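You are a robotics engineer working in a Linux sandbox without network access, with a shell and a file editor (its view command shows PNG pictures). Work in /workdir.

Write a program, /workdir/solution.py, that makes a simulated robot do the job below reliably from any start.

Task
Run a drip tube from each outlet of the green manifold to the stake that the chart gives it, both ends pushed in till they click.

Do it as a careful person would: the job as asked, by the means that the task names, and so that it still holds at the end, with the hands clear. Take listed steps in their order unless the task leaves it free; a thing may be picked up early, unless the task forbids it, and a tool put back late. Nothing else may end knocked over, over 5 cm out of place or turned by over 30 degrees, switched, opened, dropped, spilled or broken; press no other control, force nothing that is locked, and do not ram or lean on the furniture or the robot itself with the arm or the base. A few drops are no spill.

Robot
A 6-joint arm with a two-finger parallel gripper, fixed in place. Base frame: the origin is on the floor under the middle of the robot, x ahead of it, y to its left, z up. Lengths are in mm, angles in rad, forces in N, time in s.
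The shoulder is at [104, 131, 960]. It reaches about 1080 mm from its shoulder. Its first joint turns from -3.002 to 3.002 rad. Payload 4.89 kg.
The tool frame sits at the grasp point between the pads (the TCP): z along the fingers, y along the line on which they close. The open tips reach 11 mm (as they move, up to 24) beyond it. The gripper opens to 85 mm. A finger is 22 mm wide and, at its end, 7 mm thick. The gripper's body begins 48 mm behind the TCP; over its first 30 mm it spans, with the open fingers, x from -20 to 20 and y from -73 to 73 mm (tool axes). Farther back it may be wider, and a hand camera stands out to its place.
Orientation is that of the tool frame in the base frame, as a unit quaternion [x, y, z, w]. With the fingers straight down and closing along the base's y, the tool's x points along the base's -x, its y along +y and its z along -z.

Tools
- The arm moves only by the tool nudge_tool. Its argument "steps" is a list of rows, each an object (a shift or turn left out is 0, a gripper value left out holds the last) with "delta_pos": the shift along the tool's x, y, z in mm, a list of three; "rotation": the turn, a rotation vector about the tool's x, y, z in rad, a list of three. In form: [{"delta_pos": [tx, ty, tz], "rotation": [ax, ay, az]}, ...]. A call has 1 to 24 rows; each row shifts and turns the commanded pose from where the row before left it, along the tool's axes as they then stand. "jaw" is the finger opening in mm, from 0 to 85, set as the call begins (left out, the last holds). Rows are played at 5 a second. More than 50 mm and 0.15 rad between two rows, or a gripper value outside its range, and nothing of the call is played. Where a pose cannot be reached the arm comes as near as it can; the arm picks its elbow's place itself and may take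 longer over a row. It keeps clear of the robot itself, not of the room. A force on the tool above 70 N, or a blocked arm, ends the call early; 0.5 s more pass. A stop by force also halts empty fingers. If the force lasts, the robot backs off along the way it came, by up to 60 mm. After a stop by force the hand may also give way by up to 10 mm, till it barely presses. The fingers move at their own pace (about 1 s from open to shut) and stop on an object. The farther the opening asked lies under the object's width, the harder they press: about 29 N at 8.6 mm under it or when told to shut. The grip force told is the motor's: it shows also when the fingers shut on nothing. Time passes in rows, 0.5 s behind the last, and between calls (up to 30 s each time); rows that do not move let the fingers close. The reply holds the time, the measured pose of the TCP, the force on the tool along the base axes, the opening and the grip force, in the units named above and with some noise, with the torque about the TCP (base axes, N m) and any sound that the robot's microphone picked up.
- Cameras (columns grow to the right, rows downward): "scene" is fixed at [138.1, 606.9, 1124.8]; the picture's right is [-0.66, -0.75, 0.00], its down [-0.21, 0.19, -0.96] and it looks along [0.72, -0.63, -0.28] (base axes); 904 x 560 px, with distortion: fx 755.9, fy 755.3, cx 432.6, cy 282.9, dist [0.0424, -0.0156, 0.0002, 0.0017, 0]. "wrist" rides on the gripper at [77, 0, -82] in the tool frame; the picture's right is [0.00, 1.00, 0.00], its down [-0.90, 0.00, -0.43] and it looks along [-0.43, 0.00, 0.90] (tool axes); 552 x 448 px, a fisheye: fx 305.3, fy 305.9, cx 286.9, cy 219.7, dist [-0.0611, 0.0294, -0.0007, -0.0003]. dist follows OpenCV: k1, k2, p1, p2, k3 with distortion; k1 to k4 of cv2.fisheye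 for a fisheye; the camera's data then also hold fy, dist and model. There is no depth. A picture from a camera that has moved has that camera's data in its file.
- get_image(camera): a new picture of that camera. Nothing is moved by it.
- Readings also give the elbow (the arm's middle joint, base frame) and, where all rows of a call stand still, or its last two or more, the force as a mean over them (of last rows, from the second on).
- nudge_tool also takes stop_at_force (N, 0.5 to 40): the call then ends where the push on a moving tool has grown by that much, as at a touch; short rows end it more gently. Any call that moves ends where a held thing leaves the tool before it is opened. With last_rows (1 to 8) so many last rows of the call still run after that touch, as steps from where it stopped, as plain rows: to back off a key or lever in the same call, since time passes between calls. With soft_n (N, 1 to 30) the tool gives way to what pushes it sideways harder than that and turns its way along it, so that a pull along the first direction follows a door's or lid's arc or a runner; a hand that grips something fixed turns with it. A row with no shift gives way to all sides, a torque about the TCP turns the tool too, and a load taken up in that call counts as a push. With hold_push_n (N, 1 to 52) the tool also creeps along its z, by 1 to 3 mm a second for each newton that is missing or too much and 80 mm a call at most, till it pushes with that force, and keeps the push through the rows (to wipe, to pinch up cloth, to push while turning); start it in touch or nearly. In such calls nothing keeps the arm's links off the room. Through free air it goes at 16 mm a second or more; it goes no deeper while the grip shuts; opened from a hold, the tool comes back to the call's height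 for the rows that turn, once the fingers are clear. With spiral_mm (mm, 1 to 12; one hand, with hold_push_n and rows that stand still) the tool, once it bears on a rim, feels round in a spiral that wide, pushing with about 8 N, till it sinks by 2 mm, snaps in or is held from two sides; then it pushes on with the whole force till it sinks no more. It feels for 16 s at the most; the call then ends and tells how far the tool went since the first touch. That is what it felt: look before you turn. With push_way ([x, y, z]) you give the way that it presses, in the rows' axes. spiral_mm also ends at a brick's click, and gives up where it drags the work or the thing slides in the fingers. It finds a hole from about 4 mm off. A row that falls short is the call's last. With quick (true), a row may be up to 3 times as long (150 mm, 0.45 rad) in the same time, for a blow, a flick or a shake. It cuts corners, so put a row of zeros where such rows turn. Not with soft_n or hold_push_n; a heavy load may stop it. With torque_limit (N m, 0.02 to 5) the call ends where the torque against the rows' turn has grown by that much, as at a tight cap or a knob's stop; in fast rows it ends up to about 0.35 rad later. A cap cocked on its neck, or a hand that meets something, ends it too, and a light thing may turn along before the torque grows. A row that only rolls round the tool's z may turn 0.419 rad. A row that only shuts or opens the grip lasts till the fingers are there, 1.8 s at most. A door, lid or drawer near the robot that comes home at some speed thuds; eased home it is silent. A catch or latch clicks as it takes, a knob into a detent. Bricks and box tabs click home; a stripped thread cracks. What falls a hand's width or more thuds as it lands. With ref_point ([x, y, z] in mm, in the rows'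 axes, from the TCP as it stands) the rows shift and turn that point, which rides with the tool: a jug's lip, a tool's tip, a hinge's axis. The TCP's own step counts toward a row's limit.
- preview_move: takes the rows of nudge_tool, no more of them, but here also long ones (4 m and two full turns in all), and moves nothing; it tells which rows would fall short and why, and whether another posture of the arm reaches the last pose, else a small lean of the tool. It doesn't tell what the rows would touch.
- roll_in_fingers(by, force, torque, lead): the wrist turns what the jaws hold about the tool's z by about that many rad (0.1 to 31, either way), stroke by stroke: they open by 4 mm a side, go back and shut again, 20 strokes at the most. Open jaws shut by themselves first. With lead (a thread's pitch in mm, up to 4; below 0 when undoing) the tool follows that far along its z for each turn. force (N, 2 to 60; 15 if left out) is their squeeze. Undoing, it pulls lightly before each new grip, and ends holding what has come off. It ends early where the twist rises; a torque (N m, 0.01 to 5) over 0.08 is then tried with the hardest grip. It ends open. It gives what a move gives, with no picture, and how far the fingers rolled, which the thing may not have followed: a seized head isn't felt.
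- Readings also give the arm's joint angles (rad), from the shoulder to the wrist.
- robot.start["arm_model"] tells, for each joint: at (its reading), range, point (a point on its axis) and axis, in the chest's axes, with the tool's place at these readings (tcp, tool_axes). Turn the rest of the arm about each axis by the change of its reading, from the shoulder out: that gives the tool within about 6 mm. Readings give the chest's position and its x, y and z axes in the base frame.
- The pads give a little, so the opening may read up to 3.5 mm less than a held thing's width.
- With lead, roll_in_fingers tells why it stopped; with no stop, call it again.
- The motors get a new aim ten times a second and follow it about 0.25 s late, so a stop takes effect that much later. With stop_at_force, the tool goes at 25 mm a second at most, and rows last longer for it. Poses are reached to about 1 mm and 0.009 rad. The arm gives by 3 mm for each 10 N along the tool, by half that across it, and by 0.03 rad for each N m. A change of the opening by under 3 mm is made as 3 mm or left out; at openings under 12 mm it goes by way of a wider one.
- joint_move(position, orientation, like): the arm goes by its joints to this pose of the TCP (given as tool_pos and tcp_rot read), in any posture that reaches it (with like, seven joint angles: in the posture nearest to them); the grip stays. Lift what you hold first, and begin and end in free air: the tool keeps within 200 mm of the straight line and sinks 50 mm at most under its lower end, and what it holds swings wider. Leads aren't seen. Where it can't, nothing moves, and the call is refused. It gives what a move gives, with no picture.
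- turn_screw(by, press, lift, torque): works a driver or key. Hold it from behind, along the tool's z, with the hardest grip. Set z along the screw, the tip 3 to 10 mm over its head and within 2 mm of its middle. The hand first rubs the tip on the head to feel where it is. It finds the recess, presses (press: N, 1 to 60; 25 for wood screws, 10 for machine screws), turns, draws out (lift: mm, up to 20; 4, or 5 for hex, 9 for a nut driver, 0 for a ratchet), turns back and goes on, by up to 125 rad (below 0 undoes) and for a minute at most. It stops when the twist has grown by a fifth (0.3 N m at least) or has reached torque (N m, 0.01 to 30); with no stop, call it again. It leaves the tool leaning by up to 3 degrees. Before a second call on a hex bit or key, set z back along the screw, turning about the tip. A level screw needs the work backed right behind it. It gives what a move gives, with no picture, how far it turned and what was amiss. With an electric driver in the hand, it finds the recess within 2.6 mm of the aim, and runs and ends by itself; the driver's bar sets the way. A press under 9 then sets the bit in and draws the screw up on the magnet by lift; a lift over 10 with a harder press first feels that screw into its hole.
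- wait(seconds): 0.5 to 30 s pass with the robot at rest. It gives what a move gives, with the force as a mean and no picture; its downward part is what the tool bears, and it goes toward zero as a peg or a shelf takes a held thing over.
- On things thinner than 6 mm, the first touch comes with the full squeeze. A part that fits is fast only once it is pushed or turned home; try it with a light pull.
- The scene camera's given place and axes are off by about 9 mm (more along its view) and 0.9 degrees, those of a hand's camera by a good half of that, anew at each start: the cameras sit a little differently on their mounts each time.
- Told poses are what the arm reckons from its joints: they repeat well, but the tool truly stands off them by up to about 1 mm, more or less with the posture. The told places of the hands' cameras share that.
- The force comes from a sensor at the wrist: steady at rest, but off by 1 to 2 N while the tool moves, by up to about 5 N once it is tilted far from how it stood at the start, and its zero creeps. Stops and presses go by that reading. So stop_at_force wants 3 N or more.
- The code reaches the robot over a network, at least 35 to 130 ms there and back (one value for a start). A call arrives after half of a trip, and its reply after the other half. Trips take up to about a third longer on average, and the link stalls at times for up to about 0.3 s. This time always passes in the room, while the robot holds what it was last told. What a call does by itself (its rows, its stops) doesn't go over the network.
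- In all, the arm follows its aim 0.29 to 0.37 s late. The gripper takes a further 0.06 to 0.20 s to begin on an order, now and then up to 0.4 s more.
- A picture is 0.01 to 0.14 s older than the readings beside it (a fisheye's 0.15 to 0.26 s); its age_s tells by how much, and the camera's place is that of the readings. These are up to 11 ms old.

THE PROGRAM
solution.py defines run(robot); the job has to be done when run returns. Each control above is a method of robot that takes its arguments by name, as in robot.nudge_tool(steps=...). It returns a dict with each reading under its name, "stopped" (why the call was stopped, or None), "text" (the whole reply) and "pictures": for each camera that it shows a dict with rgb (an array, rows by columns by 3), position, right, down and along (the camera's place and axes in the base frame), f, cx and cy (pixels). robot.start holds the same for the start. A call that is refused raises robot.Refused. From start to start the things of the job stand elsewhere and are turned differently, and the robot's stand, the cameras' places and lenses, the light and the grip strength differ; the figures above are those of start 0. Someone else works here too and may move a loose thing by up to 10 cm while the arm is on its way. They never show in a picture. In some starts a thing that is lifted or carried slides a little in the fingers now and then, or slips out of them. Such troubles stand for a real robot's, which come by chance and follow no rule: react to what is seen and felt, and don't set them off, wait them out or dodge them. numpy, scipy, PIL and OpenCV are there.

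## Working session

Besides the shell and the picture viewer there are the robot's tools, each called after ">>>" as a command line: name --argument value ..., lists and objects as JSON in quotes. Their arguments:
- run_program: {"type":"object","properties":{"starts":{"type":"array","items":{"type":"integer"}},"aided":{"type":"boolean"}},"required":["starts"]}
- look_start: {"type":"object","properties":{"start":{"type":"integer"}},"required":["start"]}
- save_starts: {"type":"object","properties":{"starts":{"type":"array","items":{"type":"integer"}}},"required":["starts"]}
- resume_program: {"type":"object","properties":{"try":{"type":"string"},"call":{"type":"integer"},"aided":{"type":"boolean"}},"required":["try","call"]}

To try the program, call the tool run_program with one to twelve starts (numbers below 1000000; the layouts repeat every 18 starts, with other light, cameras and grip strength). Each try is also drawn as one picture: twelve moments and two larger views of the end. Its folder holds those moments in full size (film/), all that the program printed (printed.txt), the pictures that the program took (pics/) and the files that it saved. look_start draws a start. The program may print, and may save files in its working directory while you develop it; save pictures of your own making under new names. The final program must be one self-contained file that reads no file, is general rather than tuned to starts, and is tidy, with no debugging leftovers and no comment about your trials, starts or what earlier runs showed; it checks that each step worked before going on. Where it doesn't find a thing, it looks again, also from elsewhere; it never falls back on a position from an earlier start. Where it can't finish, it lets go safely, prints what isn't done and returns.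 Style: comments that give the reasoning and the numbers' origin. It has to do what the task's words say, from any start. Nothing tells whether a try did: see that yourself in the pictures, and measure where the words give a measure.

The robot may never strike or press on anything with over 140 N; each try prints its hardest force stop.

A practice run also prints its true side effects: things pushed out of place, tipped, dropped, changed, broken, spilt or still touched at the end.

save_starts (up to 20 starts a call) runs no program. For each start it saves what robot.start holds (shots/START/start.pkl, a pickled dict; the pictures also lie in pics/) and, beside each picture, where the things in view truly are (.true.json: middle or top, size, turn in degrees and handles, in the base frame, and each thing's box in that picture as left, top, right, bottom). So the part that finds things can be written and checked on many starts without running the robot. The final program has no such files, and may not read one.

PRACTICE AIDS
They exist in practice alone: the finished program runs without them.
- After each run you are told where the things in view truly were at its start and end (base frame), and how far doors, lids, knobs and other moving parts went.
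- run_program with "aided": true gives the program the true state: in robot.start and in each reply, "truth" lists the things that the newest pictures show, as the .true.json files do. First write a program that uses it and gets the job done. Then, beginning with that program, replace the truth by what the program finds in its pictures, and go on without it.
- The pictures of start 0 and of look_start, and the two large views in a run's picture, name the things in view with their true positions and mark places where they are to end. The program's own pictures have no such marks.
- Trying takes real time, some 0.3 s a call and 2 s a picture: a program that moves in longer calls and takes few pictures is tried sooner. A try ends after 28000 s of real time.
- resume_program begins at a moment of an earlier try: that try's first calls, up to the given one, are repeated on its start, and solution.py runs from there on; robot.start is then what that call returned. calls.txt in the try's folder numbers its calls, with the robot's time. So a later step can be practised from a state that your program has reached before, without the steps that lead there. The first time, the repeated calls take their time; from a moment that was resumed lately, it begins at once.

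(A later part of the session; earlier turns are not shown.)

>>> run_program --starts '[2000,2001,2002,2003,2004,2005,2006,2007]'

```text
start 2000: the program ran to its end; ended at 2020 s after 798 calls; force stops 0; side effects: none; picture: runs/052_start2000/film.png
truly, at the start (base frame, mm): drip tube middle [643.0, -140.0, 735.0]; tube connector middle [626.0, 89.0, 737.0], turned -172.0 degrees; tube connector middle [673.0, -368.0, 737.0], turned 2.0 degrees; drip tube middle [631.0, -57.0, 734.0]; tube connector middle [573.0, 162.0, 737.0], turned -170.0 degrees; tube connector middle [619.0, -283.0, 737.0], turned 147.0 degrees; drip tube middle [728.0, -147.0, 735.0]; tube connector middle [669.0, 73.0, 737.0], turned -139.0 degrees; tube connector middle [725.0, -373.0, 737.0], turned -11.0 degrees; drip tube middle [715.0, 21.0, 734.0]; tube connector middle [721.0, 252.0, 737.0], turned 30.0 degrees; tube connector middle [710.0, -210.0, 737.0], turned 83.0 degrees; drip tube middle [741.0, -35.0, 736.0]; tube connector middle [768.0, 193.0, 737.0], turned 172.0 degrees; tube connector middle [763.0, -260.0, 737.0], turned 13.0 degrees; drip tube middle [761.0, 50.0, 735.0]
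truly, at the end (base frame, mm): drip tube middle [742.0, 154.0, 781.0]; tube connector middle [846.0, 14.0, 770.0], turned 80.0 degrees; tube connector middle [835.0, 294.0, 832.0], turned 93.0 degrees; drip tube middle [730.0, 140.0, 778.0]; tube connector middle [848.0, 50.0, 770.0], turned 83.0 degrees; tube connector middle [836.0, 222.0, 832.0], turned 95.0 degrees; drip tube middle [720.0, -133.0, 765.0]; tube connector middle [842.0, -22.0, 770.0], turned 82.0 degrees; tube connector middle [798.0, -238.0, 832.0], turned -110.0 degrees; drip tube middle [715.0, -202.0, 775.0]; tube connector middle [839.0, -94.0, 770.0], turned -69.0 degrees; tube connector middle [803.0, -310.0, 832.0], turned -93.0 degrees; drip tube middle [736.0, 54.0, 767.0]; tube connector middle [841.0, -58.0, 770.0], turned -5.0 degrees; tube connector middle [838.0, 150.0, 832.0], turned 99.0 degrees; drip tube middle [718.0, -254.0, 787.0]
All lines are run, and every end has clicked.

start 2001: the program ran to its end; ended at 1983 s after 785 calls; force stops 0; side effects: none; picture: runs/052_start2001/film.png
truly, at the start (base frame, mm): drip tube middle [643.0, -109.0, 743.0]; tube connector middle [634.0, 112.0, 746.0], turned 12.0 degrees; tube connector middle [741.0, -311.0, 746.0], turned -166.0 degrees; drip tube middle [710.0, 74.0, 743.0]; tube connector middle [690.0, 304.0, 746.0], turned 147.0 degrees; tube connector middle [727.0, -156.0, 746.0], turned 166.0 degrees; drip tube middle [851.0, -142.0, 743.0]; tube connector middle [866.0, 88.0, 746.0], turned 146.0 degrees; tube connector middle [845.0, -373.0, 746.0], turned 43.0 degrees; drip tube middle [854.0, 95.0, 744.0]; tube connector middle [833.0, 320.0, 746.0], turned 0.0 degrees; tube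 connector middle [875.0, -133.0, 746.0], turned -156.0 degrees; drip tube middle [760.0, -40.0, 743.0]; tube connector middle [731.0, 189.0, 746.0], turned 148.0 degrees; tube connector middle [803.0, -267.0, 746.0], turned 24.0 degrees; drip tube middle [827.0, -2.0, 743.0]
truly, at the end (base frame, mm): drip tube middle [799.0, 181.0, 797.0]; tube connector middle [890.0, 32.0, 779.0], turned 11.0 degrees; tube connector middle [899.0, 320.0, 841.0], turned 93.0 degrees; drip tube middle [783.0, 163.0, 784.0]; tube connector middle [889.0, 67.0, 779.0], turned 70.0 degrees; tube connector middle [897.0, 248.0, 841.0], turned 94.0 degrees; drip tube middle [790.0, 72.0, 777.0]; tube connector middle [891.0, -41.0, 780.0], turned 92.0 degrees; tube connector middle [895.0, 176.0, 841.0], turned 92.0 degrees; drip tube middle [785.0, -244.0, 796.0]; tube connector middle [892.0, -113.0, 779.0], turned -87.0 degrees; tube connector middle [888.0, -350.0, 841.0], turned -89.0 degrees; drip tube middle [782.0, -117.0, 773.0]; tube connector middle [891.0, -5.0, 779.0], turned -60.0 degrees; tube connector middle [878.0, -206.0, 841.0], turned -94.0 degrees; drip tube middle [780.0, -182.0, 784.0]
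All lines are run, and every end has clicked.

start 2002: the program ran to its end; ended at 2215 s after 841 calls; force stops 0; side effects: none; picture: runs/052_start2002/film.png
truly, at the start (base frame, mm): drip tube middle [716.0, -19.0, 738.0]; tube connector middle [690.0, 210.0, 740.0], turned -161.0 degrees; tube connector middle [732.0, -250.0, 740.0], turned 8.0 degrees; drip tube middle [707.0, 91.0, 736.0]; tube connector middle [730.0, 321.0, 740.0], turned 130.0 degrees; tube connector middle [681.0, -138.0, 740.0], turned 157.0 degrees; drip tube middle [779.0, -47.0, 737.0]; tube connector middle [767.0, 183.0, 740.0], turned 5.0 degrees; tube connector middle [786.0, -275.0, 740.0], turned -159.0 degrees; drip tube middle [906.0, 91.0, 736.0]; tube connector middle [907.0, 322.0, 740.0], turned 155.0 degrees; tube connector middle [910.0, -140.0, 740.0], turned 9.0 degrees; drip tube middle [835.0, -32.0, 738.0]; tube connector middle [887.0, 190.0, 740.0], turned -42.0 degrees; tube connector middle [843.0, -258.0, 740.0], turned -172.0 degrees; drip tube middle [836.0, 141.0, 737.0]
truly, at the end (base frame, mm): drip tube middle [830.0, 246.0, 789.0]; tube connector middle [914.0, 95.0, 773.0], turned 82.0 degrees; tube connector middle [938.0, 382.0, 835.0], turned -99.0 degrees; drip tube middle [816.0, 230.0, 778.0]; tube connector middle [915.0, 130.0, 773.0], turned 82.0 degrees; tube connector middle [935.0, 311.0, 835.0], turned -96.0 degrees; drip tube middle [810.0, -49.0, 769.0]; tube connector middle [914.0, 58.0, 773.0], turned -87.0 degrees; tube connector middle [912.0, -153.0, 835.0], turned -108.0 degrees; drip tube middle [820.0, 137.0, 771.0]; tube connector middle [914.0, 22.0, 773.0], turned 85.0 degrees; tube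 connector middle [933.0, 238.0, 835.0], turned 93.0 degrees; drip tube middle [806.0, -174.0, 786.0]; tube connector middle [912.0, -50.0, 773.0], turned -86.0 degrees; tube connector middle [910.0, -297.0, 835.0], turned -94.0 degrees; drip tube middle [805.0, -124.0, 777.0]
Setback on the line from outlet 4: the connector has to be moved into the open first.
All lines are run, and every end has clicked.

start 2003: the program ran to its end; ended at 2845 s after 1053 calls; force stops 0; side effects: none; picture: runs/052_start2003/film.png
truly, at the start (base frame, mm): drip tube middle [711.0, 42.0, 743.0]; tube connector middle [743.0, 270.0, 746.0], turned 140.0 degrees; tube connector middle [656.0, -182.0, 747.0], turned 147.0 degrees; drip tube middle [844.0, 226.0, 746.0]; tube connector middle [794.0, 451.0, 747.0], turned 15.0 degrees; tube connector middle [852.0, 4.0, 747.0], turned 165.0 degrees; drip tube middle [687.0, 34.0, 746.0]; tube connector middle [763.0, 233.0, 747.0], turned -66.0 degrees; tube connector middle [687.0, -185.0, 747.0], turned -140.0 degrees; drip tube middle [782.0, 121.0, 743.0]; tube connector middle [744.0, 341.0, 746.0], turned -176.0 degrees; tube connector middle [746.0, -103.0, 746.0], turned 147.0 degrees; drip tube middle [853.0, 55.0, 745.0]; tube connector middle [931.0, 270.0, 747.0], turned -25.0 degrees; tube connector middle [823.0, -171.0, 747.0], turned 179.0 degrees; drip tube middle [846.0, 109.0, 745.0]
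truly, at the end (base frame, mm): drip tube middle [770.0, -89.0, 784.0]; tube connector middle [894.0, 11.0, 780.0], turned -85.0 degrees; tube connector middle [857.0, -208.0, 842.0], turned -98.0 degrees; drip tube middle [856.0, 287.0, 797.0]; tube connector middle [903.0, 120.0, 780.0], turned -96.0 degrees; tube connector middle [980.0, 422.0, 842.0], turned -100.0 degrees; drip tube middle [773.0, -144.0, 799.0]; tube connector middle [890.0, -24.0, 780.0], turned -94.0 degrees; tube connector middle [853.0, -280.0, 842.0], turned -93.0 degrees; drip tube middle [834.0, 273.0, 780.0]; tube connector middle [906.0, 155.0, 780.0], turned 57.0 degrees; tube connector middle [967.0, 351.0, 842.0], turned -128.0 degrees; drip tube middle [829.0, 187.0, 781.0]; tube connector middle [897.0, 48.0, 780.0], turned 85.0 degrees; tube connector middle [954.0, 281.0, 842.0], turned 79.0 degrees; drip tube middle [778.0, -23.0, 776.0]
Setback on the line from outlet 4: the connector has to be moved into the open first.
The tube has come out of the stake of line 2.
Setback on the line from outlet 2: the connector has to be moved into the open first.
Setback on the line from outlet 2: the connector did not click.
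All lines are run, and every end has clicked.

start 2004: the program ran to its end; ended at 2558 s after 963 calls; force stops 0; side effects: none; picture: runs/052_start2004/film.png
truly, at the start (base frame, mm): drip tube middle [429.0, -356.0, 746.0]; tube connector middle [368.0, -138.0, 749.0], turned -156.0 degrees; tube connector middle [403.0, -575.0, 749.0], turned -27.0 degrees; drip tube middle [458.0, -358.0, 746.0]; tube connector middle [459.0, -128.0, 749.0], turned 59.0 degrees; tube connector middle [430.0, -586.0, 749.0], turned 63.0 degrees; drip tube middle [527.0, -434.0, 747.0]; tube connector middle [534.0, -207.0, 754.0], turned 105.0 degrees; tube connector middle [513.0, -647.0, 751.0], turned -32.0 degrees; drip tube middle [516.0, -235.0, 747.0]; tube connector middle [567.0, -11.0, 749.0], turned 170.0 degrees; tube connector middle [481.0, -461.0, 749.0], turned -2.0 degrees; drip tube middle [523.0, -343.0, 747.0]; tube connector middle [517.0, -112.0, 749.0], turned 2.0 degrees; tube connector middle [550.0, -572.0, 749.0], turned -113.0 degrees; drip tube middle [579.0, -270.0, 746.0]
truly, at the end (base frame, mm): drip tube middle [513.0, -563.0, 795.0]; tube connector middle [622.0, -442.0, 782.0], turned 82.0 degrees; tube connector middle [616.0, -677.0, 844.0], turned -98.0 degrees; drip tube middle [507.0, -172.0, 782.0]; tube connector middle [614.0, -262.0, 782.0], turned 80.0 degrees; tube connector middle [616.0, -83.0, 844.0], turned 98.0 degrees; drip tube middle [521.0, -252.0, 779.0]; tube connector middle [619.0, -370.0, 782.0], turned -87.0 degrees; tube connector middle [618.0, -155.0, 844.0], turned -94.0 degrees; drip tube middle [509.0, -449.0, 777.0]; tube connector middle [617.0, -334.0, 782.0],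 turned 89.0 degrees; tube connector middle [606.0, -533.0, 844.0], turned 101.0 degrees; drip tube middle [508.0, -515.0, 786.0]; tube connector middle [621.0, -406.0, 782.0], turned 84.0 degrees; tube connector middle [610.0, -605.0, 844.0], turned -93.0 degrees; drip tube middle [521.0, -149.0, 795.0]
Setback on the line from outlet 3: the connector has to be moved into the open first.
Setback on the line from outlet 6: the hand was stopped on its way down.
Setback on the line from outlet 4: the connector has to be moved into the open first.
All lines are run, and every end has clicked.

start 2005: the program ran to its end; ended at 1932 s after 784 calls; force stops 0; side effects: none; picture: runs/052_start2005/film.png
truly, at the start (base frame, mm): drip tube middle [621.0, 20.0, 737.0]; tube connector middle [642.0, 247.0, 740.0], turned 147.0 degrees; tube connector middle [646.0, -208.0, 740.0], turned -174.0 degrees; drip tube middle [686.0, 195.0, 737.0]; tube connector middle [621.0, 403.0, 740.0], turned -146.0 degrees; tube connector middle [655.0, -27.0, 740.0], turned 158.0 degrees; drip tube middle [755.0, 81.0, 737.0]; tube connector middle [732.0, 311.0, 740.0], turned 120.0 degrees; tube connector middle [777.0, -149.0, 740.0], turned 98.0 degrees; drip tube middle [748.0, 215.0, 740.0]; tube connector middle [655.0, 423.0, 740.0], turned 22.0 degrees; tube connector middle [797.0, -5.0, 740.0], turned -161.0 degrees; drip tube middle [840.0, 0.0, 737.0]; tube connector middle [845.0, 230.0, 740.0], turned 126.0 degrees; tube connector middle [809.0, -228.0, 740.0], turned 2.0 degrees; drip tube middle [828.0, 197.0, 737.0]
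truly, at the end (base frame, mm): drip tube middle [762.0, 323.0, 778.0]; tube connector middle [873.0, 227.0, 773.0], turned 88.0 degrees; tube connector middle [871.0, 409.0, 835.0], turned 95.0 degrees; drip tube middle [780.0, 340.0, 791.0]; tube connector middle [874.0, 191.0, 773.0], turned 78.0 degrees; tube connector middle [875.0, 481.0, 835.0], turned -99.0 degrees; drip tube middle [770.0, 231.0, 771.0]; tube connector middle [877.0, 119.0, 773.0], turned 86.0 degrees; tube connector middle [867.0, 337.0, 835.0], turned 93.0 degrees; drip tube middle [772.0, -71.0, 788.0]; tube connector middle [879.0, 47.0, 773.0], turned -85.0 degrees; tube connector middle [876.0, -193.0, 835.0], turned -88.0 degrees; drip tube middle [766.0, -28.0, 779.0]; tube connector middle [878.0, 83.0, 773.0], turned -84.0 degrees; tube connector middle [870.0, -121.0, 835.0], turned -88.0 degrees; drip tube middle [765.0, 43.0, 769.0]
Setback on the line from outlet 5: the connector has to be moved into the open first.
All lines are run, and every end has clicked.

start 2006: the program ran to its end; ended at 2118 s after 833 calls; force stops 0; side effects: none; picture: runs/052_start2006/film.png
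truly, at the start (base frame, mm): drip tube middle [750.0, -10.0, 745.0]; tube connector middle [759.0, 221.0, 748.0], turned 133.0 degrees; tube connector middle [741.0, -241.0, 748.0], turned 156.0 degrees; drip tube middle [631.0, 263.0, 745.0]; tube connector middle [717.0, 474.0, 748.0], turned 154.0 degrees; tube connector middle [613.0, 40.0, 748.0], turned 175.0 degrees; drip tube middle [678.0, -48.0, 745.0]; tube connector middle [669.0, 183.0, 748.0], turned 170.0 degrees; tube connector middle [686.0, -279.0, 748.0], turned 154.0 degrees; drip tube middle [725.0, 196.0, 745.0]; tube connector middle [736.0, 427.0, 748.0], turned 22.0 degrees; tube connector middle [713.0, -34.0, 748.0], turned 87.0 degrees; drip tube middle [764.0, 42.0, 748.0]; tube connector middle [723.0, 268.0, 749.0], turned -20.0 degrees; tube connector middle [763.0, -187.0, 748.0], turned 168.0 degrees; drip tube middle [773.0, 121.0, 745.0]
truly, at the end (base frame, mm): drip tube middle [706.0, 191.0, 780.0]; tube connector middle [809.0, 86.0, 782.0], turned -82.0 degrees; tube connector middle [811.0, 299.0, 843.0], turned 118.0 degrees; drip tube middle [721.0, -120.0, 796.0]; tube connector middle [816.0, 14.0, 782.0], turned 21.0 degrees; tube connector middle [831.0, -236.0, 843.0], turned -86.0 degrees; drip tube middle [707.0, -6.0, 776.0]; tube connector middle [806.0, 121.0, 782.0], turned 61.0 degrees; tube connector middle [808.0, -94.0, 843.0], turned -93.0 degrees; drip tube middle [700.0, 290.0, 795.0]; tube connector middle [803.0, 157.0, 782.0], turned 91.0 degrees; tube connector middle [790.0, 441.0, 844.0], turned 99.0 degrees; drip tube middle [712.0, -74.0, 785.0]; tube connector middle [813.0, 50.0, 782.0], turned -83.0 degrees; tube connector middle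 [820.0, -165.0, 843.0], turned -85.0 degrees; drip tube middle [689.0, 275.0, 784.0]
Setback on the line from outlet 4: the connector has to be moved into the open first.
Setback on the line from outlet 1: the connector has to be moved into the open first.
All lines are run, and every end has clicked.

start 2007: the program ran to its end; ended at 2183 s after 866 calls; force stops 0; side effects: none; picture: runs/052_start2007/film.png
truly, at the start (base frame, mm): drip tube middle [625.0, 14.0, 744.0]; tube connector middle [598.0, 237.0, 748.0], turned 147.0 degrees; tube connector middle [557.0, -179.0, 748.0], turned -63.0 degrees; drip tube middle [608.0, 162.0, 746.0]; tube connector middle [644.0, 389.0, 748.0], turned 135.0 degrees; tube connector middle [557.0, -63.0, 748.0], turned 3.0 degrees; drip tube middle [718.0, -3.0, 747.0]; tube connector middle [790.0, 214.0, 748.0], turned -21.0 degrees; tube connector middle [641.0, -202.0, 749.0], turned -171.0 degrees; drip tube middle [704.0, 119.0, 746.0]; tube connector middle [737.0, 348.0, 748.0], turned -11.0 degrees; tube connector middle [672.0, -108.0, 747.0], turned 160.0 degrees; drip tube middle [714.0, 31.0, 744.0]; tube connector middle [694.0, 258.0, 747.0], turned -10.0 degrees; tube connector middle [721.0, -197.0, 748.0], turned -179.0 degrees; drip tube middle [774.0, 92.0, 744.0]
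truly, at the end (base frame, mm): drip tube middle [725.0, 273.0, 792.0]; tube connector middle [794.0, 121.0, 781.0], turned 85.0 degrees; tube connector middle [841.0, 409.0, 843.0], turned 99.0 degrees; drip tube middle [711.0, 264.0, 781.0]; tube connector middle [794.0, 156.0, 781.0], turned -88.0 degrees; tube connector middle [839.0, 337.0, 843.0], turned 102.0 degrees; drip tube middle [723.0, 168.0, 786.0]; tube connector middle [794.0, 48.0, 781.0], turned 90.0 degrees; tube connector middle [840.0, 265.0, 843.0], turned 89.0 degrees; drip tube middle [679.0, -142.0, 796.0]; tube connector middle [794.0, -24.0, 781.0], turned 67.0 degrees; tube connector middle [778.0, -257.0, 843.0], turned -90.0 degrees; drip tube middle [679.0, -28.0, 777.0]; tube connector middle [794.0, 84.0, 781.0], turned -87.0 degrees; tube connector middle [772.0, -113.0, 843.0], turned -90.0 degrees; drip tube middle [677.0, -85.0, 784.0]
Setback on the line from outlet 4: the fingers did not get hold of one thing alone.
Setback on the line from outlet 4: the connector has to be moved into the open first.
All lines are run, and every end has clicked.
```

```bash
cd /workdir; for d in runs/052_*; do echo "== $d"; cut -c1-130 $d/printed.txt | uniq -c | tail -12; done
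```

```text
== runs/052_start2000
      1 All lines are run, and every end has clicked.
== runs/052_start2001
      1 All lines are run, and every end has clicked.
== runs/052_start2002
      1 Setback on the line from outlet 4: the connector has to be moved into the open first.
      1 All lines are run, and every end has clicked.
== runs/052_start2003
      1 Setback on the line from outlet 4: the connector has to be moved into the open first.
      1 The tube has come out of the stake of line 2.
      1 Setback on the line from outlet 2: the connector has to be moved into the open first.
      1 Setback on the line from outlet 2: the connector did not click.
      1 All lines are run, and every end has clicked.
== runs/052_start2004
      1 Setback on the line from outlet 3: the connector has to be moved into the open first.
      1 Setback on the line from outlet 6: the hand was stopped on its way down.
      1 Setback on the line from outlet 4: the connector has to be moved into the open first.
      1 All lines are run, and every end has clicked.
== runs/052_start2005
      1 Setback on the line from outlet 5: the connector has to be moved into the open first.
      1 All lines are run, and every end has clicked.
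== runs/052_start2006
      1 Setback on the line from outlet 4: the connector has to be moved into the open first.
      1 Setback on the line from outlet 1: the connector has to be moved into the open first.
      1 All lines are run, and every end has clicked.
== runs/052_start2007
      1 Setback on the line from outlet 4: the fingers did not get hold of one thing alone.
      1 Setback on the line from outlet 4: the connector has to be moved into the open first.
      1 All lines are run, and every end has clicked.
```

View /workdir/runs/052_start2003/film.png

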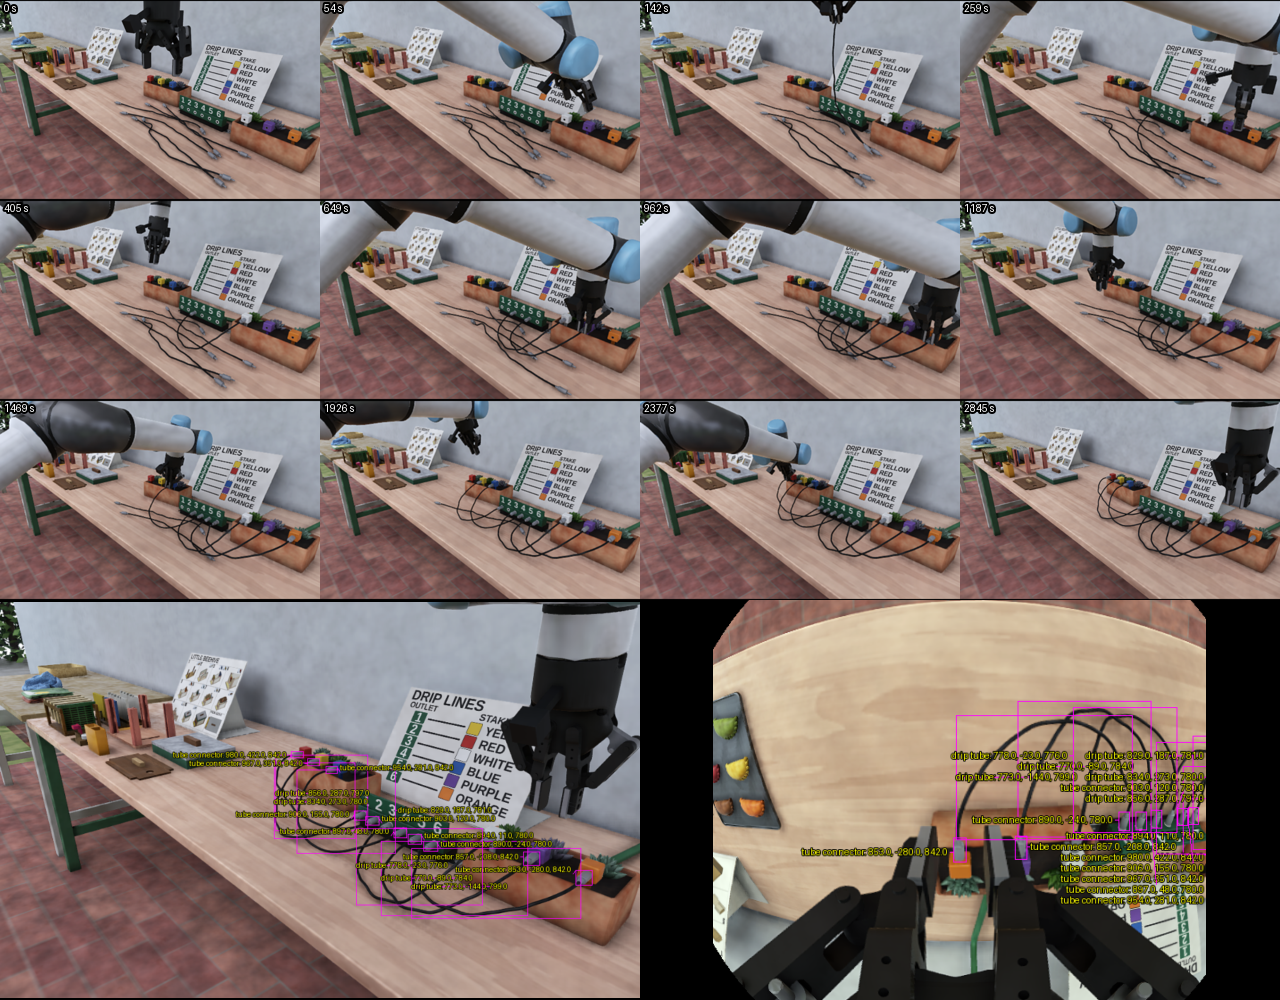

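```bash
cd /workdir/runs/052_start2003; ls; ls film; ls pics | grep png | wc -l; sed -n 985,1053p calls.txt | cut -c1-170
```

```text
calls.txt
film
film.png
pics
printed.txt
solution.py
00_0s.png
01_54s.png
02_142s.png
03_259s.png
04_405s.png
05_649s.png
06_962s.png
07_1187s.png
08_1469s.png
09_1926s.png
10_2377s.png
11_2845s.png
215
985 2673.9 s nudge_tool
986 2677.5 s nudge_tool
987 2678.8 s nudge_tool
988 2679.8 s nudge_tool
989 2685.5 s nudge_tool
990 2687.5 s nudge_tool
991 2687.6 s get_image
992 2693.1 s nudge_tool
993 2695.7 s nudge_tool
994 2695.8 s get_image
995 2700.5 s nudge_tool
996 2702.2 s nudge_tool
997 2703.7 s nudge_tool
998 2705.3 s nudge_tool
999 2707.0 s nudge_tool
1000 2708.6 s nudge_tool
1001 2710.2 s nudge_tool
1002 2711.8 s nudge_tool
1003 2718.2 s nudge_tool
1004 2721.6 s nudge_tool
1005 2728.0 s nudge_tool
1006 2731.4 s nudge_tool
1007 2737.8 s nudge_tool
1008 2741.2 s nudge_tool
1009 2748.3 s nudge_tool
1010 2750.5 s nudge_tool
1011 2753.1 s nudge_tool
1012 2754.3 s nudge_tool
1013 2755.3 s nudge_tool
1014 2761.0 s nudge_tool
1015 2761.1 s get_image
1016 2763.9 s nudge_tool
1017 2764.0 s get_image
1018 2767.0 s nudge_tool
1019 2767.2 s get_image
1020 2770.2 s nudge_tool
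1021 2770.3 s get_image
1022 2773.2 s nudge_tool
1023 2773.3 s get_image
1024 2783.7 s nudge_tool
1025 2783.8 s get_image
1026 2786.1 s nudge_tool
1027 2786.3 s get_image
1028 2791.8 s nudge_tool
1029 2794.4 s nudge_tool
1030 2794.6 s get_image
1031 2799.2 s nudge_tool
1032 2800.8 s nudge_tool
1033 2802.4 s nudge_tool
1034 2804.0 s nudge_tool
1035 2805.6 s nudge_tool
1036 2807.2 s nudge_tool
1037 2808.8 s nudge_tool
1038 2810.6 s nudge_tool
1039 2816.0 s nudge_tool
1040 2822.4 s nudge_tool
1041 2824.9 s nudge_tool
1042 2826.3 s nudge_tool
1043 2827.3 s nudge_tool
1044 2832.9 s nudge_tool
1045 2833.0 s get_image
1046 2835.8 s nudge_tool
1047 2835.9 s get_image
1048 2839.0 s nudge_tool
1049 2839.1 s get_image
1050 2842.1 s nudge_tool
1051 2842.2 s get_image
1052 2845.0 s nudge_tool
1053 2845.1 s get_image
```

>>> run_program --starts '[2008,2009,2010,2011,2012,2013,2014,2015]'

```text
start 2008: the program ran to its end; ended at 2624 s after 1020 calls; force stops 0; side effects: none; picture: runs/053_start2008/film.png
truly, at the start (base frame, mm): drip tube middle [601.0, -51.0, 747.0]; tube connector middle [549.0, 165.0, 749.0], turned -150.0 degrees; tube connector middle [566.0, -273.0, 749.0], turned -20.0 degrees; drip tube middle [588.0, 126.0, 747.0]; tube connector middle [651.0, 348.0, 749.0], turned -20.0 degrees; tube connector middle [531.0, -95.0, 749.0], turned 178.0 degrees; drip tube middle [639.0, -13.0, 747.0]; tube connector middle [687.0, 202.0, 749.0], turned 0.0 degrees; tube connector middle [510.0, -192.0, 749.0], turned 142.0 degrees; drip tube middle [707.0, 162.0, 746.0]; tube connector middle [767.0, 379.0, 749.0], turned -26.0 degrees; tube connector middle [672.0, -64.0, 749.0], turned 174.0 degrees; drip tube middle [708.0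, -16.0, 745.0]; tube connector middle [747.0, 211.0, 749.0], turned 151.0 degrees; tube connector middle [694.0, -246.0, 749.0], turned 8.0 degrees; drip tube middle [760.0, 32.0, 746.0]
truly, at the end (base frame, mm): drip tube middle [675.0, -153.0, 795.0]; tube connector middle [783.0, -34.0, 782.0], turned 83.0 degrees; tube connector middle [775.0, -280.0, 844.0], turned -98.0 degrees; drip tube middle [677.0, 250.0, 784.0]; tube connector middle [790.0, 146.0, 782.0], turned 41.0 degrees; tube connector middle [777.0, 330.0, 844.0], turned 97.0 degrees; drip tube middle [675.0, -100.0, 785.0]; tube connector middle [784.0, 2.0, 782.0], turned -91.0 degrees; tube connector middle [778.0, -209.0, 844.0], turned -94.0 degrees; drip tube middle [681.0, -42.0, 779.0]; tube connector middle [788.0, 74.0, 782.0], turned -89.0 degrees; tube connector middle [780.0, -137.0, 844.0], turned -98.0 degrees; drip tube middle [676.0, 158.0, 778.0]; tube connector middle [786.0, 38.0, 782.0], turned -75.0 degrees; tube connector middle [764.0, 259.0, 844.0], turned -122.0 degrees; drip tube middle [696.0, 261.0, 800.0]
Setback on the line from outlet 3: the connector has to be moved into the open first.
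Setback on the line from outlet 3: the connector has to be moved into the open first.
All lines are run, and every end has clicked.

start 2009: the program ran to its end; ended at 2469 s after 907 calls; force stops 0; side effects: none; picture: runs/053_start2009/film.png
truly, at the start (base frame, mm): drip tube middle [662.0, 103.0, 736.0]; tube connector middle [644.0, 333.0, 739.0], turned 178.0 degrees; tube connector middle [654.0, -127.0, 739.0], turned 22.0 degrees; drip tube middle [700.0, 99.0, 736.0]; tube connector middle [715.0, 328.0, 739.0], turned 40.0 degrees; tube connector middle [697.0, -133.0, 739.0], turned 169.0 degrees; drip tube middle [726.0, -48.0, 736.0]; tube connector middle [731.0, 182.0, 739.0], turned -10.0 degrees; tube connector middle [744.0, -278.0, 739.0], turned -177.0 degrees; drip tube middle [771.0, 101.0, 738.0]; tube connector middle [833.0, 323.0, 740.0], turned -111.0 degrees; tube connector middle [737.0, -122.0, 739.0], turned 18.0 degrees; drip tube middle [828.0, 38.0, 736.0]; tube connector middle [805.0, 268.0, 739.0], turned 50.0 degrees; tube connector middle [855.0, -191.0, 739.0], turned 116.0 degrees; drip tube middle [832.0, 153.0, 737.0]
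truly, at the end (base frame, mm): drip tube middle [773.0, 272.0, 786.0]; tube connector middle [888.0, 139.0, 772.0], turned 59.0 degrees; tube connector middle [851.0, 420.0, 834.0], turned 104.0 degrees; drip tube middle [758.0, 257.0, 782.0]; tube connector middle [886.0, 175.0, 773.0], turned 85.0 degrees; tube connector middle [854.0, 348.0, 834.0], turned 97.0 degrees; drip tube middle [783.0, -85.0, 778.0]; tube connector middle [893.0, 31.0, 773.0], turned -71.0 degrees; tube connector middle [887.0, -179.0, 834.0], turned -88.0 degrees; drip tube middle [790.0, -133.0, 788.0]; tube connector middle [894.0, -5.0, 773.0], turned 86.0 degrees; tube connector middle [896.0, -250.0, 834.0], turned 155.0 degrees; drip tube middle [771.0, 167.0, 769.0]; tube connector middle [891.0, 67.0, 773.0], turned 89.0 degrees; tube connector middle [856.0, 276.0, 834.0], turned 97.0 degrees; drip tube middle [782.0, -14.0, 768.0]
Setback on the line from outlet 6: the connector has to be moved into the open first.
All lines are run, and every end has clicked.

start 2010: the program ran to its end; ended at 2202 s after 858 calls; force stops 0; side effects: none; picture: runs/053_start2010/film.png
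truly, at the start (base frame, mm): drip tube middle [605.0, -107.0, 740.0]; tube connector middle [600.0, 118.0, 742.0], turned 162.0 degrees; tube connector middle [648.0, -332.0, 742.0], turned 0.0 degrees; drip tube middle [632.0, -27.0, 739.0]; tube connector middle [688.0, 196.0, 742.0], turned 168.0 degrees; tube connector middle [604.0, -255.0, 742.0], turned 87.0 degrees; drip tube middle [670.0, -93.0, 739.0]; tube connector middle [728.0, 125.0, 742.0], turned -11.0 degrees; tube connector middle [684.0, -320.0, 742.0], turned -175.0 degrees; drip tube middle [764.0, 56.0, 740.0]; tube connector middle [802.0, 278.0, 742.0], turned -165.0 degrees; tube connector middle [726.0, -171.0, 742.0], turned -6.0 degrees; drip tube middle [776.0, -95.0, 743.0]; tube connector middle [811.0, 130.0, 742.0], turned -14.0 degrees; tube connector middle [811.0, -316.0, 743.0], turned -132.0 degrees; drip tube middle [775.0, -12.0, 739.0]
truly, at the end (base frame, mm): drip tube middle [752.0, 169.0, 783.0]; tube connector middle [845.0, 32.0, 775.0], turned 13.0 degrees; tube connector middle [853.0, 312.0, 837.0], turned 104.0 degrees; drip tube middle [718.0, -225.0, 787.0]; tube connector middle [832.0, -112.0, 775.0], turned -41.0 degrees; tube connector middle [811.0, -358.0, 837.0], turned -101.0 degrees; drip tube middle [728.0, -110.0, 771.0]; tube connector middle [841.0, -4.0, 775.0], turned -67.0 degrees; tube connector middle [822.0, -214.0, 837.0], turned -112.0 degrees; drip tube middle [751.0, 80.0, 774.0]; tube connector middle [837.0, -40.0, 775.0], turned 81.0 degrees; tube connector middle [873.0, 169.0, 837.0], turned 98.0 degrees; drip tube middle [718.0, -177.0, 779.0]; tube connector middle [834.0, -76.0, 775.0], turned -90.0 degrees; tube connector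 middle [816.0, -286.0, 837.0], turned -100.0 degrees; drip tube middle [743.0, 160.0, 782.0]
Setback on the line from outlet 4: the connector sits badly in the fingers.
All lines are run, and every end has clicked.

start 2011: the program ran to its end; ended at 2267 s after 892 calls; force stops 0; side effects: none; picture: runs/053_start2011/film.png
truly, at the start (base frame, mm): drip tube middle [512.0, 293.0, 739.0]; tube connector middle [316.0, 411.0, 741.0], turned -110.0 degrees; tube connector middle [673.0, 133.0, 741.0], turned 39.0 degrees; drip tube middle [398.0, 491.0, 738.0]; tube connector middle [260.0, 661.0, 741.0], turned 56.0 degrees; tube connector middle [452.0, 277.0, 741.0], turned -161.0 degrees; drip tube middle [634.0, 410.0, 738.0]; tube connector middle [496.0, 595.0, 741.0], turned 84.0 degrees; tube connector middle [771.0, 223.0, 741.0], turned 170.0 degrees; drip tube middle [438.0, 518.0, 738.0]; tube connector middle [292.0, 697.0, 741.0], turned 74.0 degrees; tube connector middle [581.0, 337.0, 741.0], turned 133.0 degrees; drip tube middle [515.0, 448.0, 739.0]; tube connector middle [377.0, 631.0, 741.0], turned -128.0 degrees; tube connector middle [659.0, 271.0, 741.0], turned 13.0 degrees; drip tube middle [515.0, 486.0, 738.0]
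truly, at the end (base frame, mm): drip tube middle [361.0, 618.0, 788.0]; tube connector middle [535.0, 573.0, 774.0], turned 50.0 degrees; tube connector middle [338.0, 784.0, 836.0], turned 132.0 degrees; drip tube middle [352.0, 621.0, 787.0]; tube connector middle [511.0, 600.0, 774.0], turned -46.0 degrees; tube connector middle [379.0, 725.0, 836.0], turned 125.0 degrees; drip tube middle [618.0, 295.0, 787.0]; tube connector middle [629.0, 464.0, 774.0], turned 129.0 degrees; tube connector middle [770.0, 254.0, 836.0], turned -63.0 degrees; drip tube middle [547.0, 387.0, 770.0]; tube connector middle [559.0, 546.0, 774.0], turned 4.0 degrees; tube connector middle [685.0, 370.0, 836.0], turned -64.0 degrees; drip tube middle [586.0, 332.0, 777.0]; tube connector middle [606.0, 491.0, 774.0], turned 129.0 degrees; tube connector middle [727.0, 312.0, 836.0], turned -64.0 degrees; drip tube middle [421.0, 532.0, 770.0]
Setback on the line from outlet 6: the connector has to be moved into the open first.
Setback on the line from outlet 4: the connector has to be moved into the open first.
All lines are run, and every end has clicked.

start 2012: the program ran to its end; ended at 2071 s after 800 calls; force stops 0; side effects: none; picture: runs/053_start2012/film.png
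truly, at the start (base frame, mm): drip tube middle [676.0, -57.0, 734.0]; tube connector middle [654.0, 160.0, 737.0], turned 27.0 degrees; tube connector middle [613.0, -275.0, 737.0], turned 157.0 degrees; drip tube middle [733.0, -7.0, 734.0]; tube connector middle [741.0, 224.0, 737.0], turned 18.0 degrees; tube connector middle [701.0, -235.0, 737.0], turned 163.0 degrees; drip tube middle [745.0, -221.0, 735.0]; tube connector middle [761.0, 9.0, 737.0], turned -47.0 degrees; tube connector middle [728.0, -451.0, 737.0], turned 171.0 degrees; drip tube middle [783.0, -56.0, 735.0]; tube connector middle [808.0, 173.0, 737.0], turned 167.0 degrees; tube connector middle [777.0, -287.0, 737.0], turned 1.0 degrees; drip tube middle [756.0, -121.0, 734.0]; tube connector middle [826.0, 97.0, 737.0], turned 132.0 degrees; tube connector middle [701.0, -342.0, 737.0], turned 165.0 degrees; drip tube middle [838.0, -70.0, 734.0]
truly, at the end (base frame, mm): drip tube middle [799.0, 87.0, 780.0]; tube connector middle [893.0, -50.0, 770.0], turned -88.0 degrees; tube connector middle [899.0, 226.0, 832.0], turned 102.0 degrees; drip tube middle [749.0, -296.0, 785.0]; tube connector middle [880.0, -193.0, 770.0], turned -18.0 degrees; tube connector middle [828.0, -430.0, 832.0], turned -105.0 degrees; drip tube middle [793.0, -10.0, 768.0]; tube connector middle [887.0, -121.0, 770.0], turned -82.0 degrees; tube connector middle [907.0, 82.0, 832.0], turned 103.0 degrees; drip tube middle [754.0, -248.0, 777.0]; tube connector middle [884.0, -157.0, 770.0], turned 83.0 degrees; tube connector middle [840.0, -359.0, 832.0], turned 89.0 degrees; drip tube middle [766.0, -180.0, 767.0]; tube connector middle [890.0, -86.0, 770.0], turned -57.0 degrees; tube connector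 middle [852.0, -288.0, 832.0], turned -114.0 degrees; drip tube middle [787.0, 78.0, 779.0]
Setback on the line from outlet 1: the connector has to be moved into the open first.
All lines are run, and every end has clicked.

start 2013: the program ran to its end; ended at 2218 s after 854 calls; force stops 0; side effects: none; picture: runs/053_start2013/film.png
truly, at the start (base frame, mm): drip tube middle [664.0, -183.0, 743.0]; tube connector middle [655.0, 47.0, 746.0], turned -127.0 degrees; tube connector middle [663.0, -414.0, 746.0], turned 93.0 degrees; drip tube middle [657.0, -67.0, 744.0]; tube connector middle [737.0, 146.0, 746.0], turned -29.0 degrees; tube connector middle [612.0, -292.0, 746.0], turned 164.0 degrees; drip tube middle [813.0, -206.0, 743.0]; tube connector middle [836.0, 24.0, 746.0], turned 171.0 degrees; tube connector middle [778.0, -433.0, 746.0], turned -21.0 degrees; drip tube middle [743.0, 21.0, 743.0]; tube connector middle [762.0, 249.0, 746.0], turned -1.0 degrees; tube connector middle [693.0, -204.0, 746.0], turned 161.0 degrees; drip tube middle [793.0, -128.0, 743.0]; tube connector middle [836.0, 98.0, 746.0], turned 64.0 degrees; tube connector middle [752.0, -356.0, 746.0], turned 46.0 degrees; drip tube middle [777.0, -54.0, 743.0]
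truly, at the end (base frame, mm): drip tube middle [789.0, 145.0, 798.0]; tube connector middle [870.0, -12.0, 779.0], turned 85.0 degrees; tube connector middle [896.0, 274.0, 841.0], turned 81.0 degrees; drip tube middle [750.0, -222.0, 783.0]; tube connector middle [866.0, -120.0, 779.0], turned -89.0 degrees; tube connector middle [848.0, -323.0, 841.0], turned -89.0 degrees; drip tube middle [766.0, 32.0, 775.0]; tube connector middle [867.0, -84.0, 780.0], turned 91.0 degrees; tube connector middle [867.0, 133.0, 841.0], turned 83.0 degrees; drip tube middle [768.0, 123.0, 785.0]; tube connector middle [870.0, 24.0, 779.0], turned -83.0 degrees; tube connector middle [882.0, 203.0, 841.0], turned 83.0 degrees; drip tube middle [752.0, -276.0, 795.0]; tube connector middle [864.0, -156.0, 779.0], turned 86.0 degrees; tube connector middle [852.0, -395.0, 841.0], turned -93.0 degrees; drip tube middle [754.0, -153.0, 773.0]
Setback on the line from outlet 6: the connector has to be moved into the open first.
All lines are run, and every end has clicked.

start 2014: the program ran to its end; ended at 2303 s after 876 calls; force stops 0; side effects: none; picture: runs/053_start2014/film.png
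truly, at the start (base frame, mm): drip tube middle [568.0, 41.0, 735.0]; tube connector middle [564.0, 271.0, 738.0], turned 176.0 degrees; tube connector middle [545.0, -188.0, 738.0], turned 159.0 degrees; drip tube middle [616.0, 67.0, 735.0]; tube connector middle [613.0, 297.0, 738.0], turned 110.0 degrees; tube connector middle [610.0, -163.0, 738.0], turned 174.0 degrees; drip tube middle [702.0, -46.0, 735.0]; tube connector middle [704.0, 185.0, 738.0], turned 179.0 degrees; tube connector middle [698.0, -277.0, 738.0], turned 26.0 degrees; drip tube middle [745.0, 192.0, 735.0]; tube connector middle [753.0, 423.0, 738.0], turned 27.0 degrees; tube connector middle [736.0, -39.0, 738.0], turned 53.0 degrees; drip tube middle [755.0, -64.0, 735.0]; tube connector middle [800.0, 163.0, 738.0], turned 29.0 degrees; tube connector middle [713.0, -291.0, 738.0], turned 70.0 degrees; drip tube middle [767.0, 121.0, 737.0]
truly, at the end (base frame, mm): drip tube middle [725.0, 234.0, 784.0]; tube connector middle [810.0, 86.0, 772.0], turned 72.0 degrees; tube connector middle [835.0, 367.0, 834.0], turned 99.0 degrees; drip tube middle [697.0, -181.0, 787.0]; tube connector middle [808.0, -58.0, 772.0], turned 23.0 degrees; tube connector middle [796.0, -306.0, 834.0], turned -91.0 degrees; drip tube middle [697.0, -60.0, 767.0]; tube connector middle [810.0, 50.0, 772.0], turned -22.0 degrees; tube connector middle [788.0, -163.0, 834.0], turned -97.0 degrees; drip tube middle [693.0, -133.0, 777.0]; tube connector middle [807.0, -22.0, 772.0], turned -68.0 degrees; tube connector middle [791.0, -235.0, 834.0], turned -93.0 degrees; drip tube middle [715.0, 213.0, 774.0]; tube connector middle [812.0, 122.0, 772.0], turned 57.0 degrees; tube connector middle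 [838.0, 295.0, 834.0], turned 99.0 degrees; drip tube middle [723.0, 137.0, 771.0]
Setback on the line from outlet 4: the connector has to be moved into the open first.
Setback on the line from outlet 4: the connector has to be moved into the open first.
All lines are run, and every end has clicked.

start 2015: the program ran to its end; ended at 2317 s after 905 calls; force stops 0; side effects: none; picture: runs/053_start2015/film.png
truly, at the start (base frame, mm): drip tube middle [742.0, 141.0, 744.0]; tube connector middle [687.0, 365.0, 746.0], turned 15.0 degrees; tube connector middle [801.0, -82.0, 746.0], turned -159.0 degrees; drip tube middle [645.0, 51.0, 743.0]; tube connector middle [637.0, 281.0, 746.0], turned 5.0 degrees; tube connector middle [662.0, -179.0, 746.0], turned 150.0 degrees; drip tube middle [690.0, -56.0, 743.0]; tube connector middle [640.0, 162.0, 746.0], turned 33.0 degrees; tube connector middle [679.0, -281.0, 746.0], turned 0.0 degrees; drip tube middle [689.0, 41.0, 746.0]; tube connector middle [583.0, 245.0, 746.0], turned 23.0 degrees; tube connector middle [767.0, -176.0, 746.0], turned -166.0 degrees; drip tube middle [763.0, 16.0, 743.0]; tube connector middle [807.0, 240.0, 746.0], turned 162.0 degrees; tube connector middle [756.0, -209.0, 746.0], turned 45.0 degrees; drip tube middle [734.0, -15.0, 746.0]
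truly, at the end (base frame, mm): drip tube middle [689.0, 210.0, 786.0]; tube connector middle [807.0, 134.0, 779.0], turned 72.0 degrees; tube connector middle [797.0, 294.0, 841.0], turned 106.0 degrees; drip tube middle [721.0, -58.0, 775.0]; tube connector middle [813.0, 63.0, 779.0], turned -57.0 degrees; tube connector middle [834.0, -147.0, 841.0], turned -105.0 degrees; drip tube middle [725.0, -126.0, 784.0]; tube connector middle [821.0, -9.0, 779.0], turned -62.0 degrees; tube connector middle [841.0, -219.0, 841.0], turned 116.0 degrees; drip tube middle [697.0, 220.0, 792.0]; tube connector middle [810.0, 99.0, 779.0], turned 70.0 degrees; tube connector middle [784.0, 365.0, 841.0], turned 105.0 degrees; drip tube middle [707.0, 119.0, 778.0]; tube connector middle [817.0, 27.0, 779.0], turned 10.0 degrees; tube connector middle [809.0, 224.0, 841.0], turned 98.0 degrees; drip tube middle [732.0, -178.0, 794.0]
Setback on the line from outlet 3: the connector has to be moved into the open first.
Setback on the line from outlet 6: the hand was stopped on its way down.
All lines are run, and every end has clicked.
```

```bash
cd /workdir; python3 - <<'E'
import glob,cv2,numpy as np
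for n in ('052','053'):
    ims=[]
    for d in sorted(glob.glob(f'runs/{n}_*')):
        im=cv2.imread(sorted(glob.glob(d+'/film/*.png'))[-1]); im=cv2.resize(im,(904,560))[90:520,244:904].copy()
        cv2.putText(im,d[-4:],(5,25),0,0.8,(0,255,255),2); ims.append(im)
    ims.append(np.zeros_like(im))
    cv2.imwrite(f'/tmp/end{n}.png',np.vstack([np.hstack(ims[i:i+3]) for i in (0,3,6)]))
E
```

```text
(no output)
```

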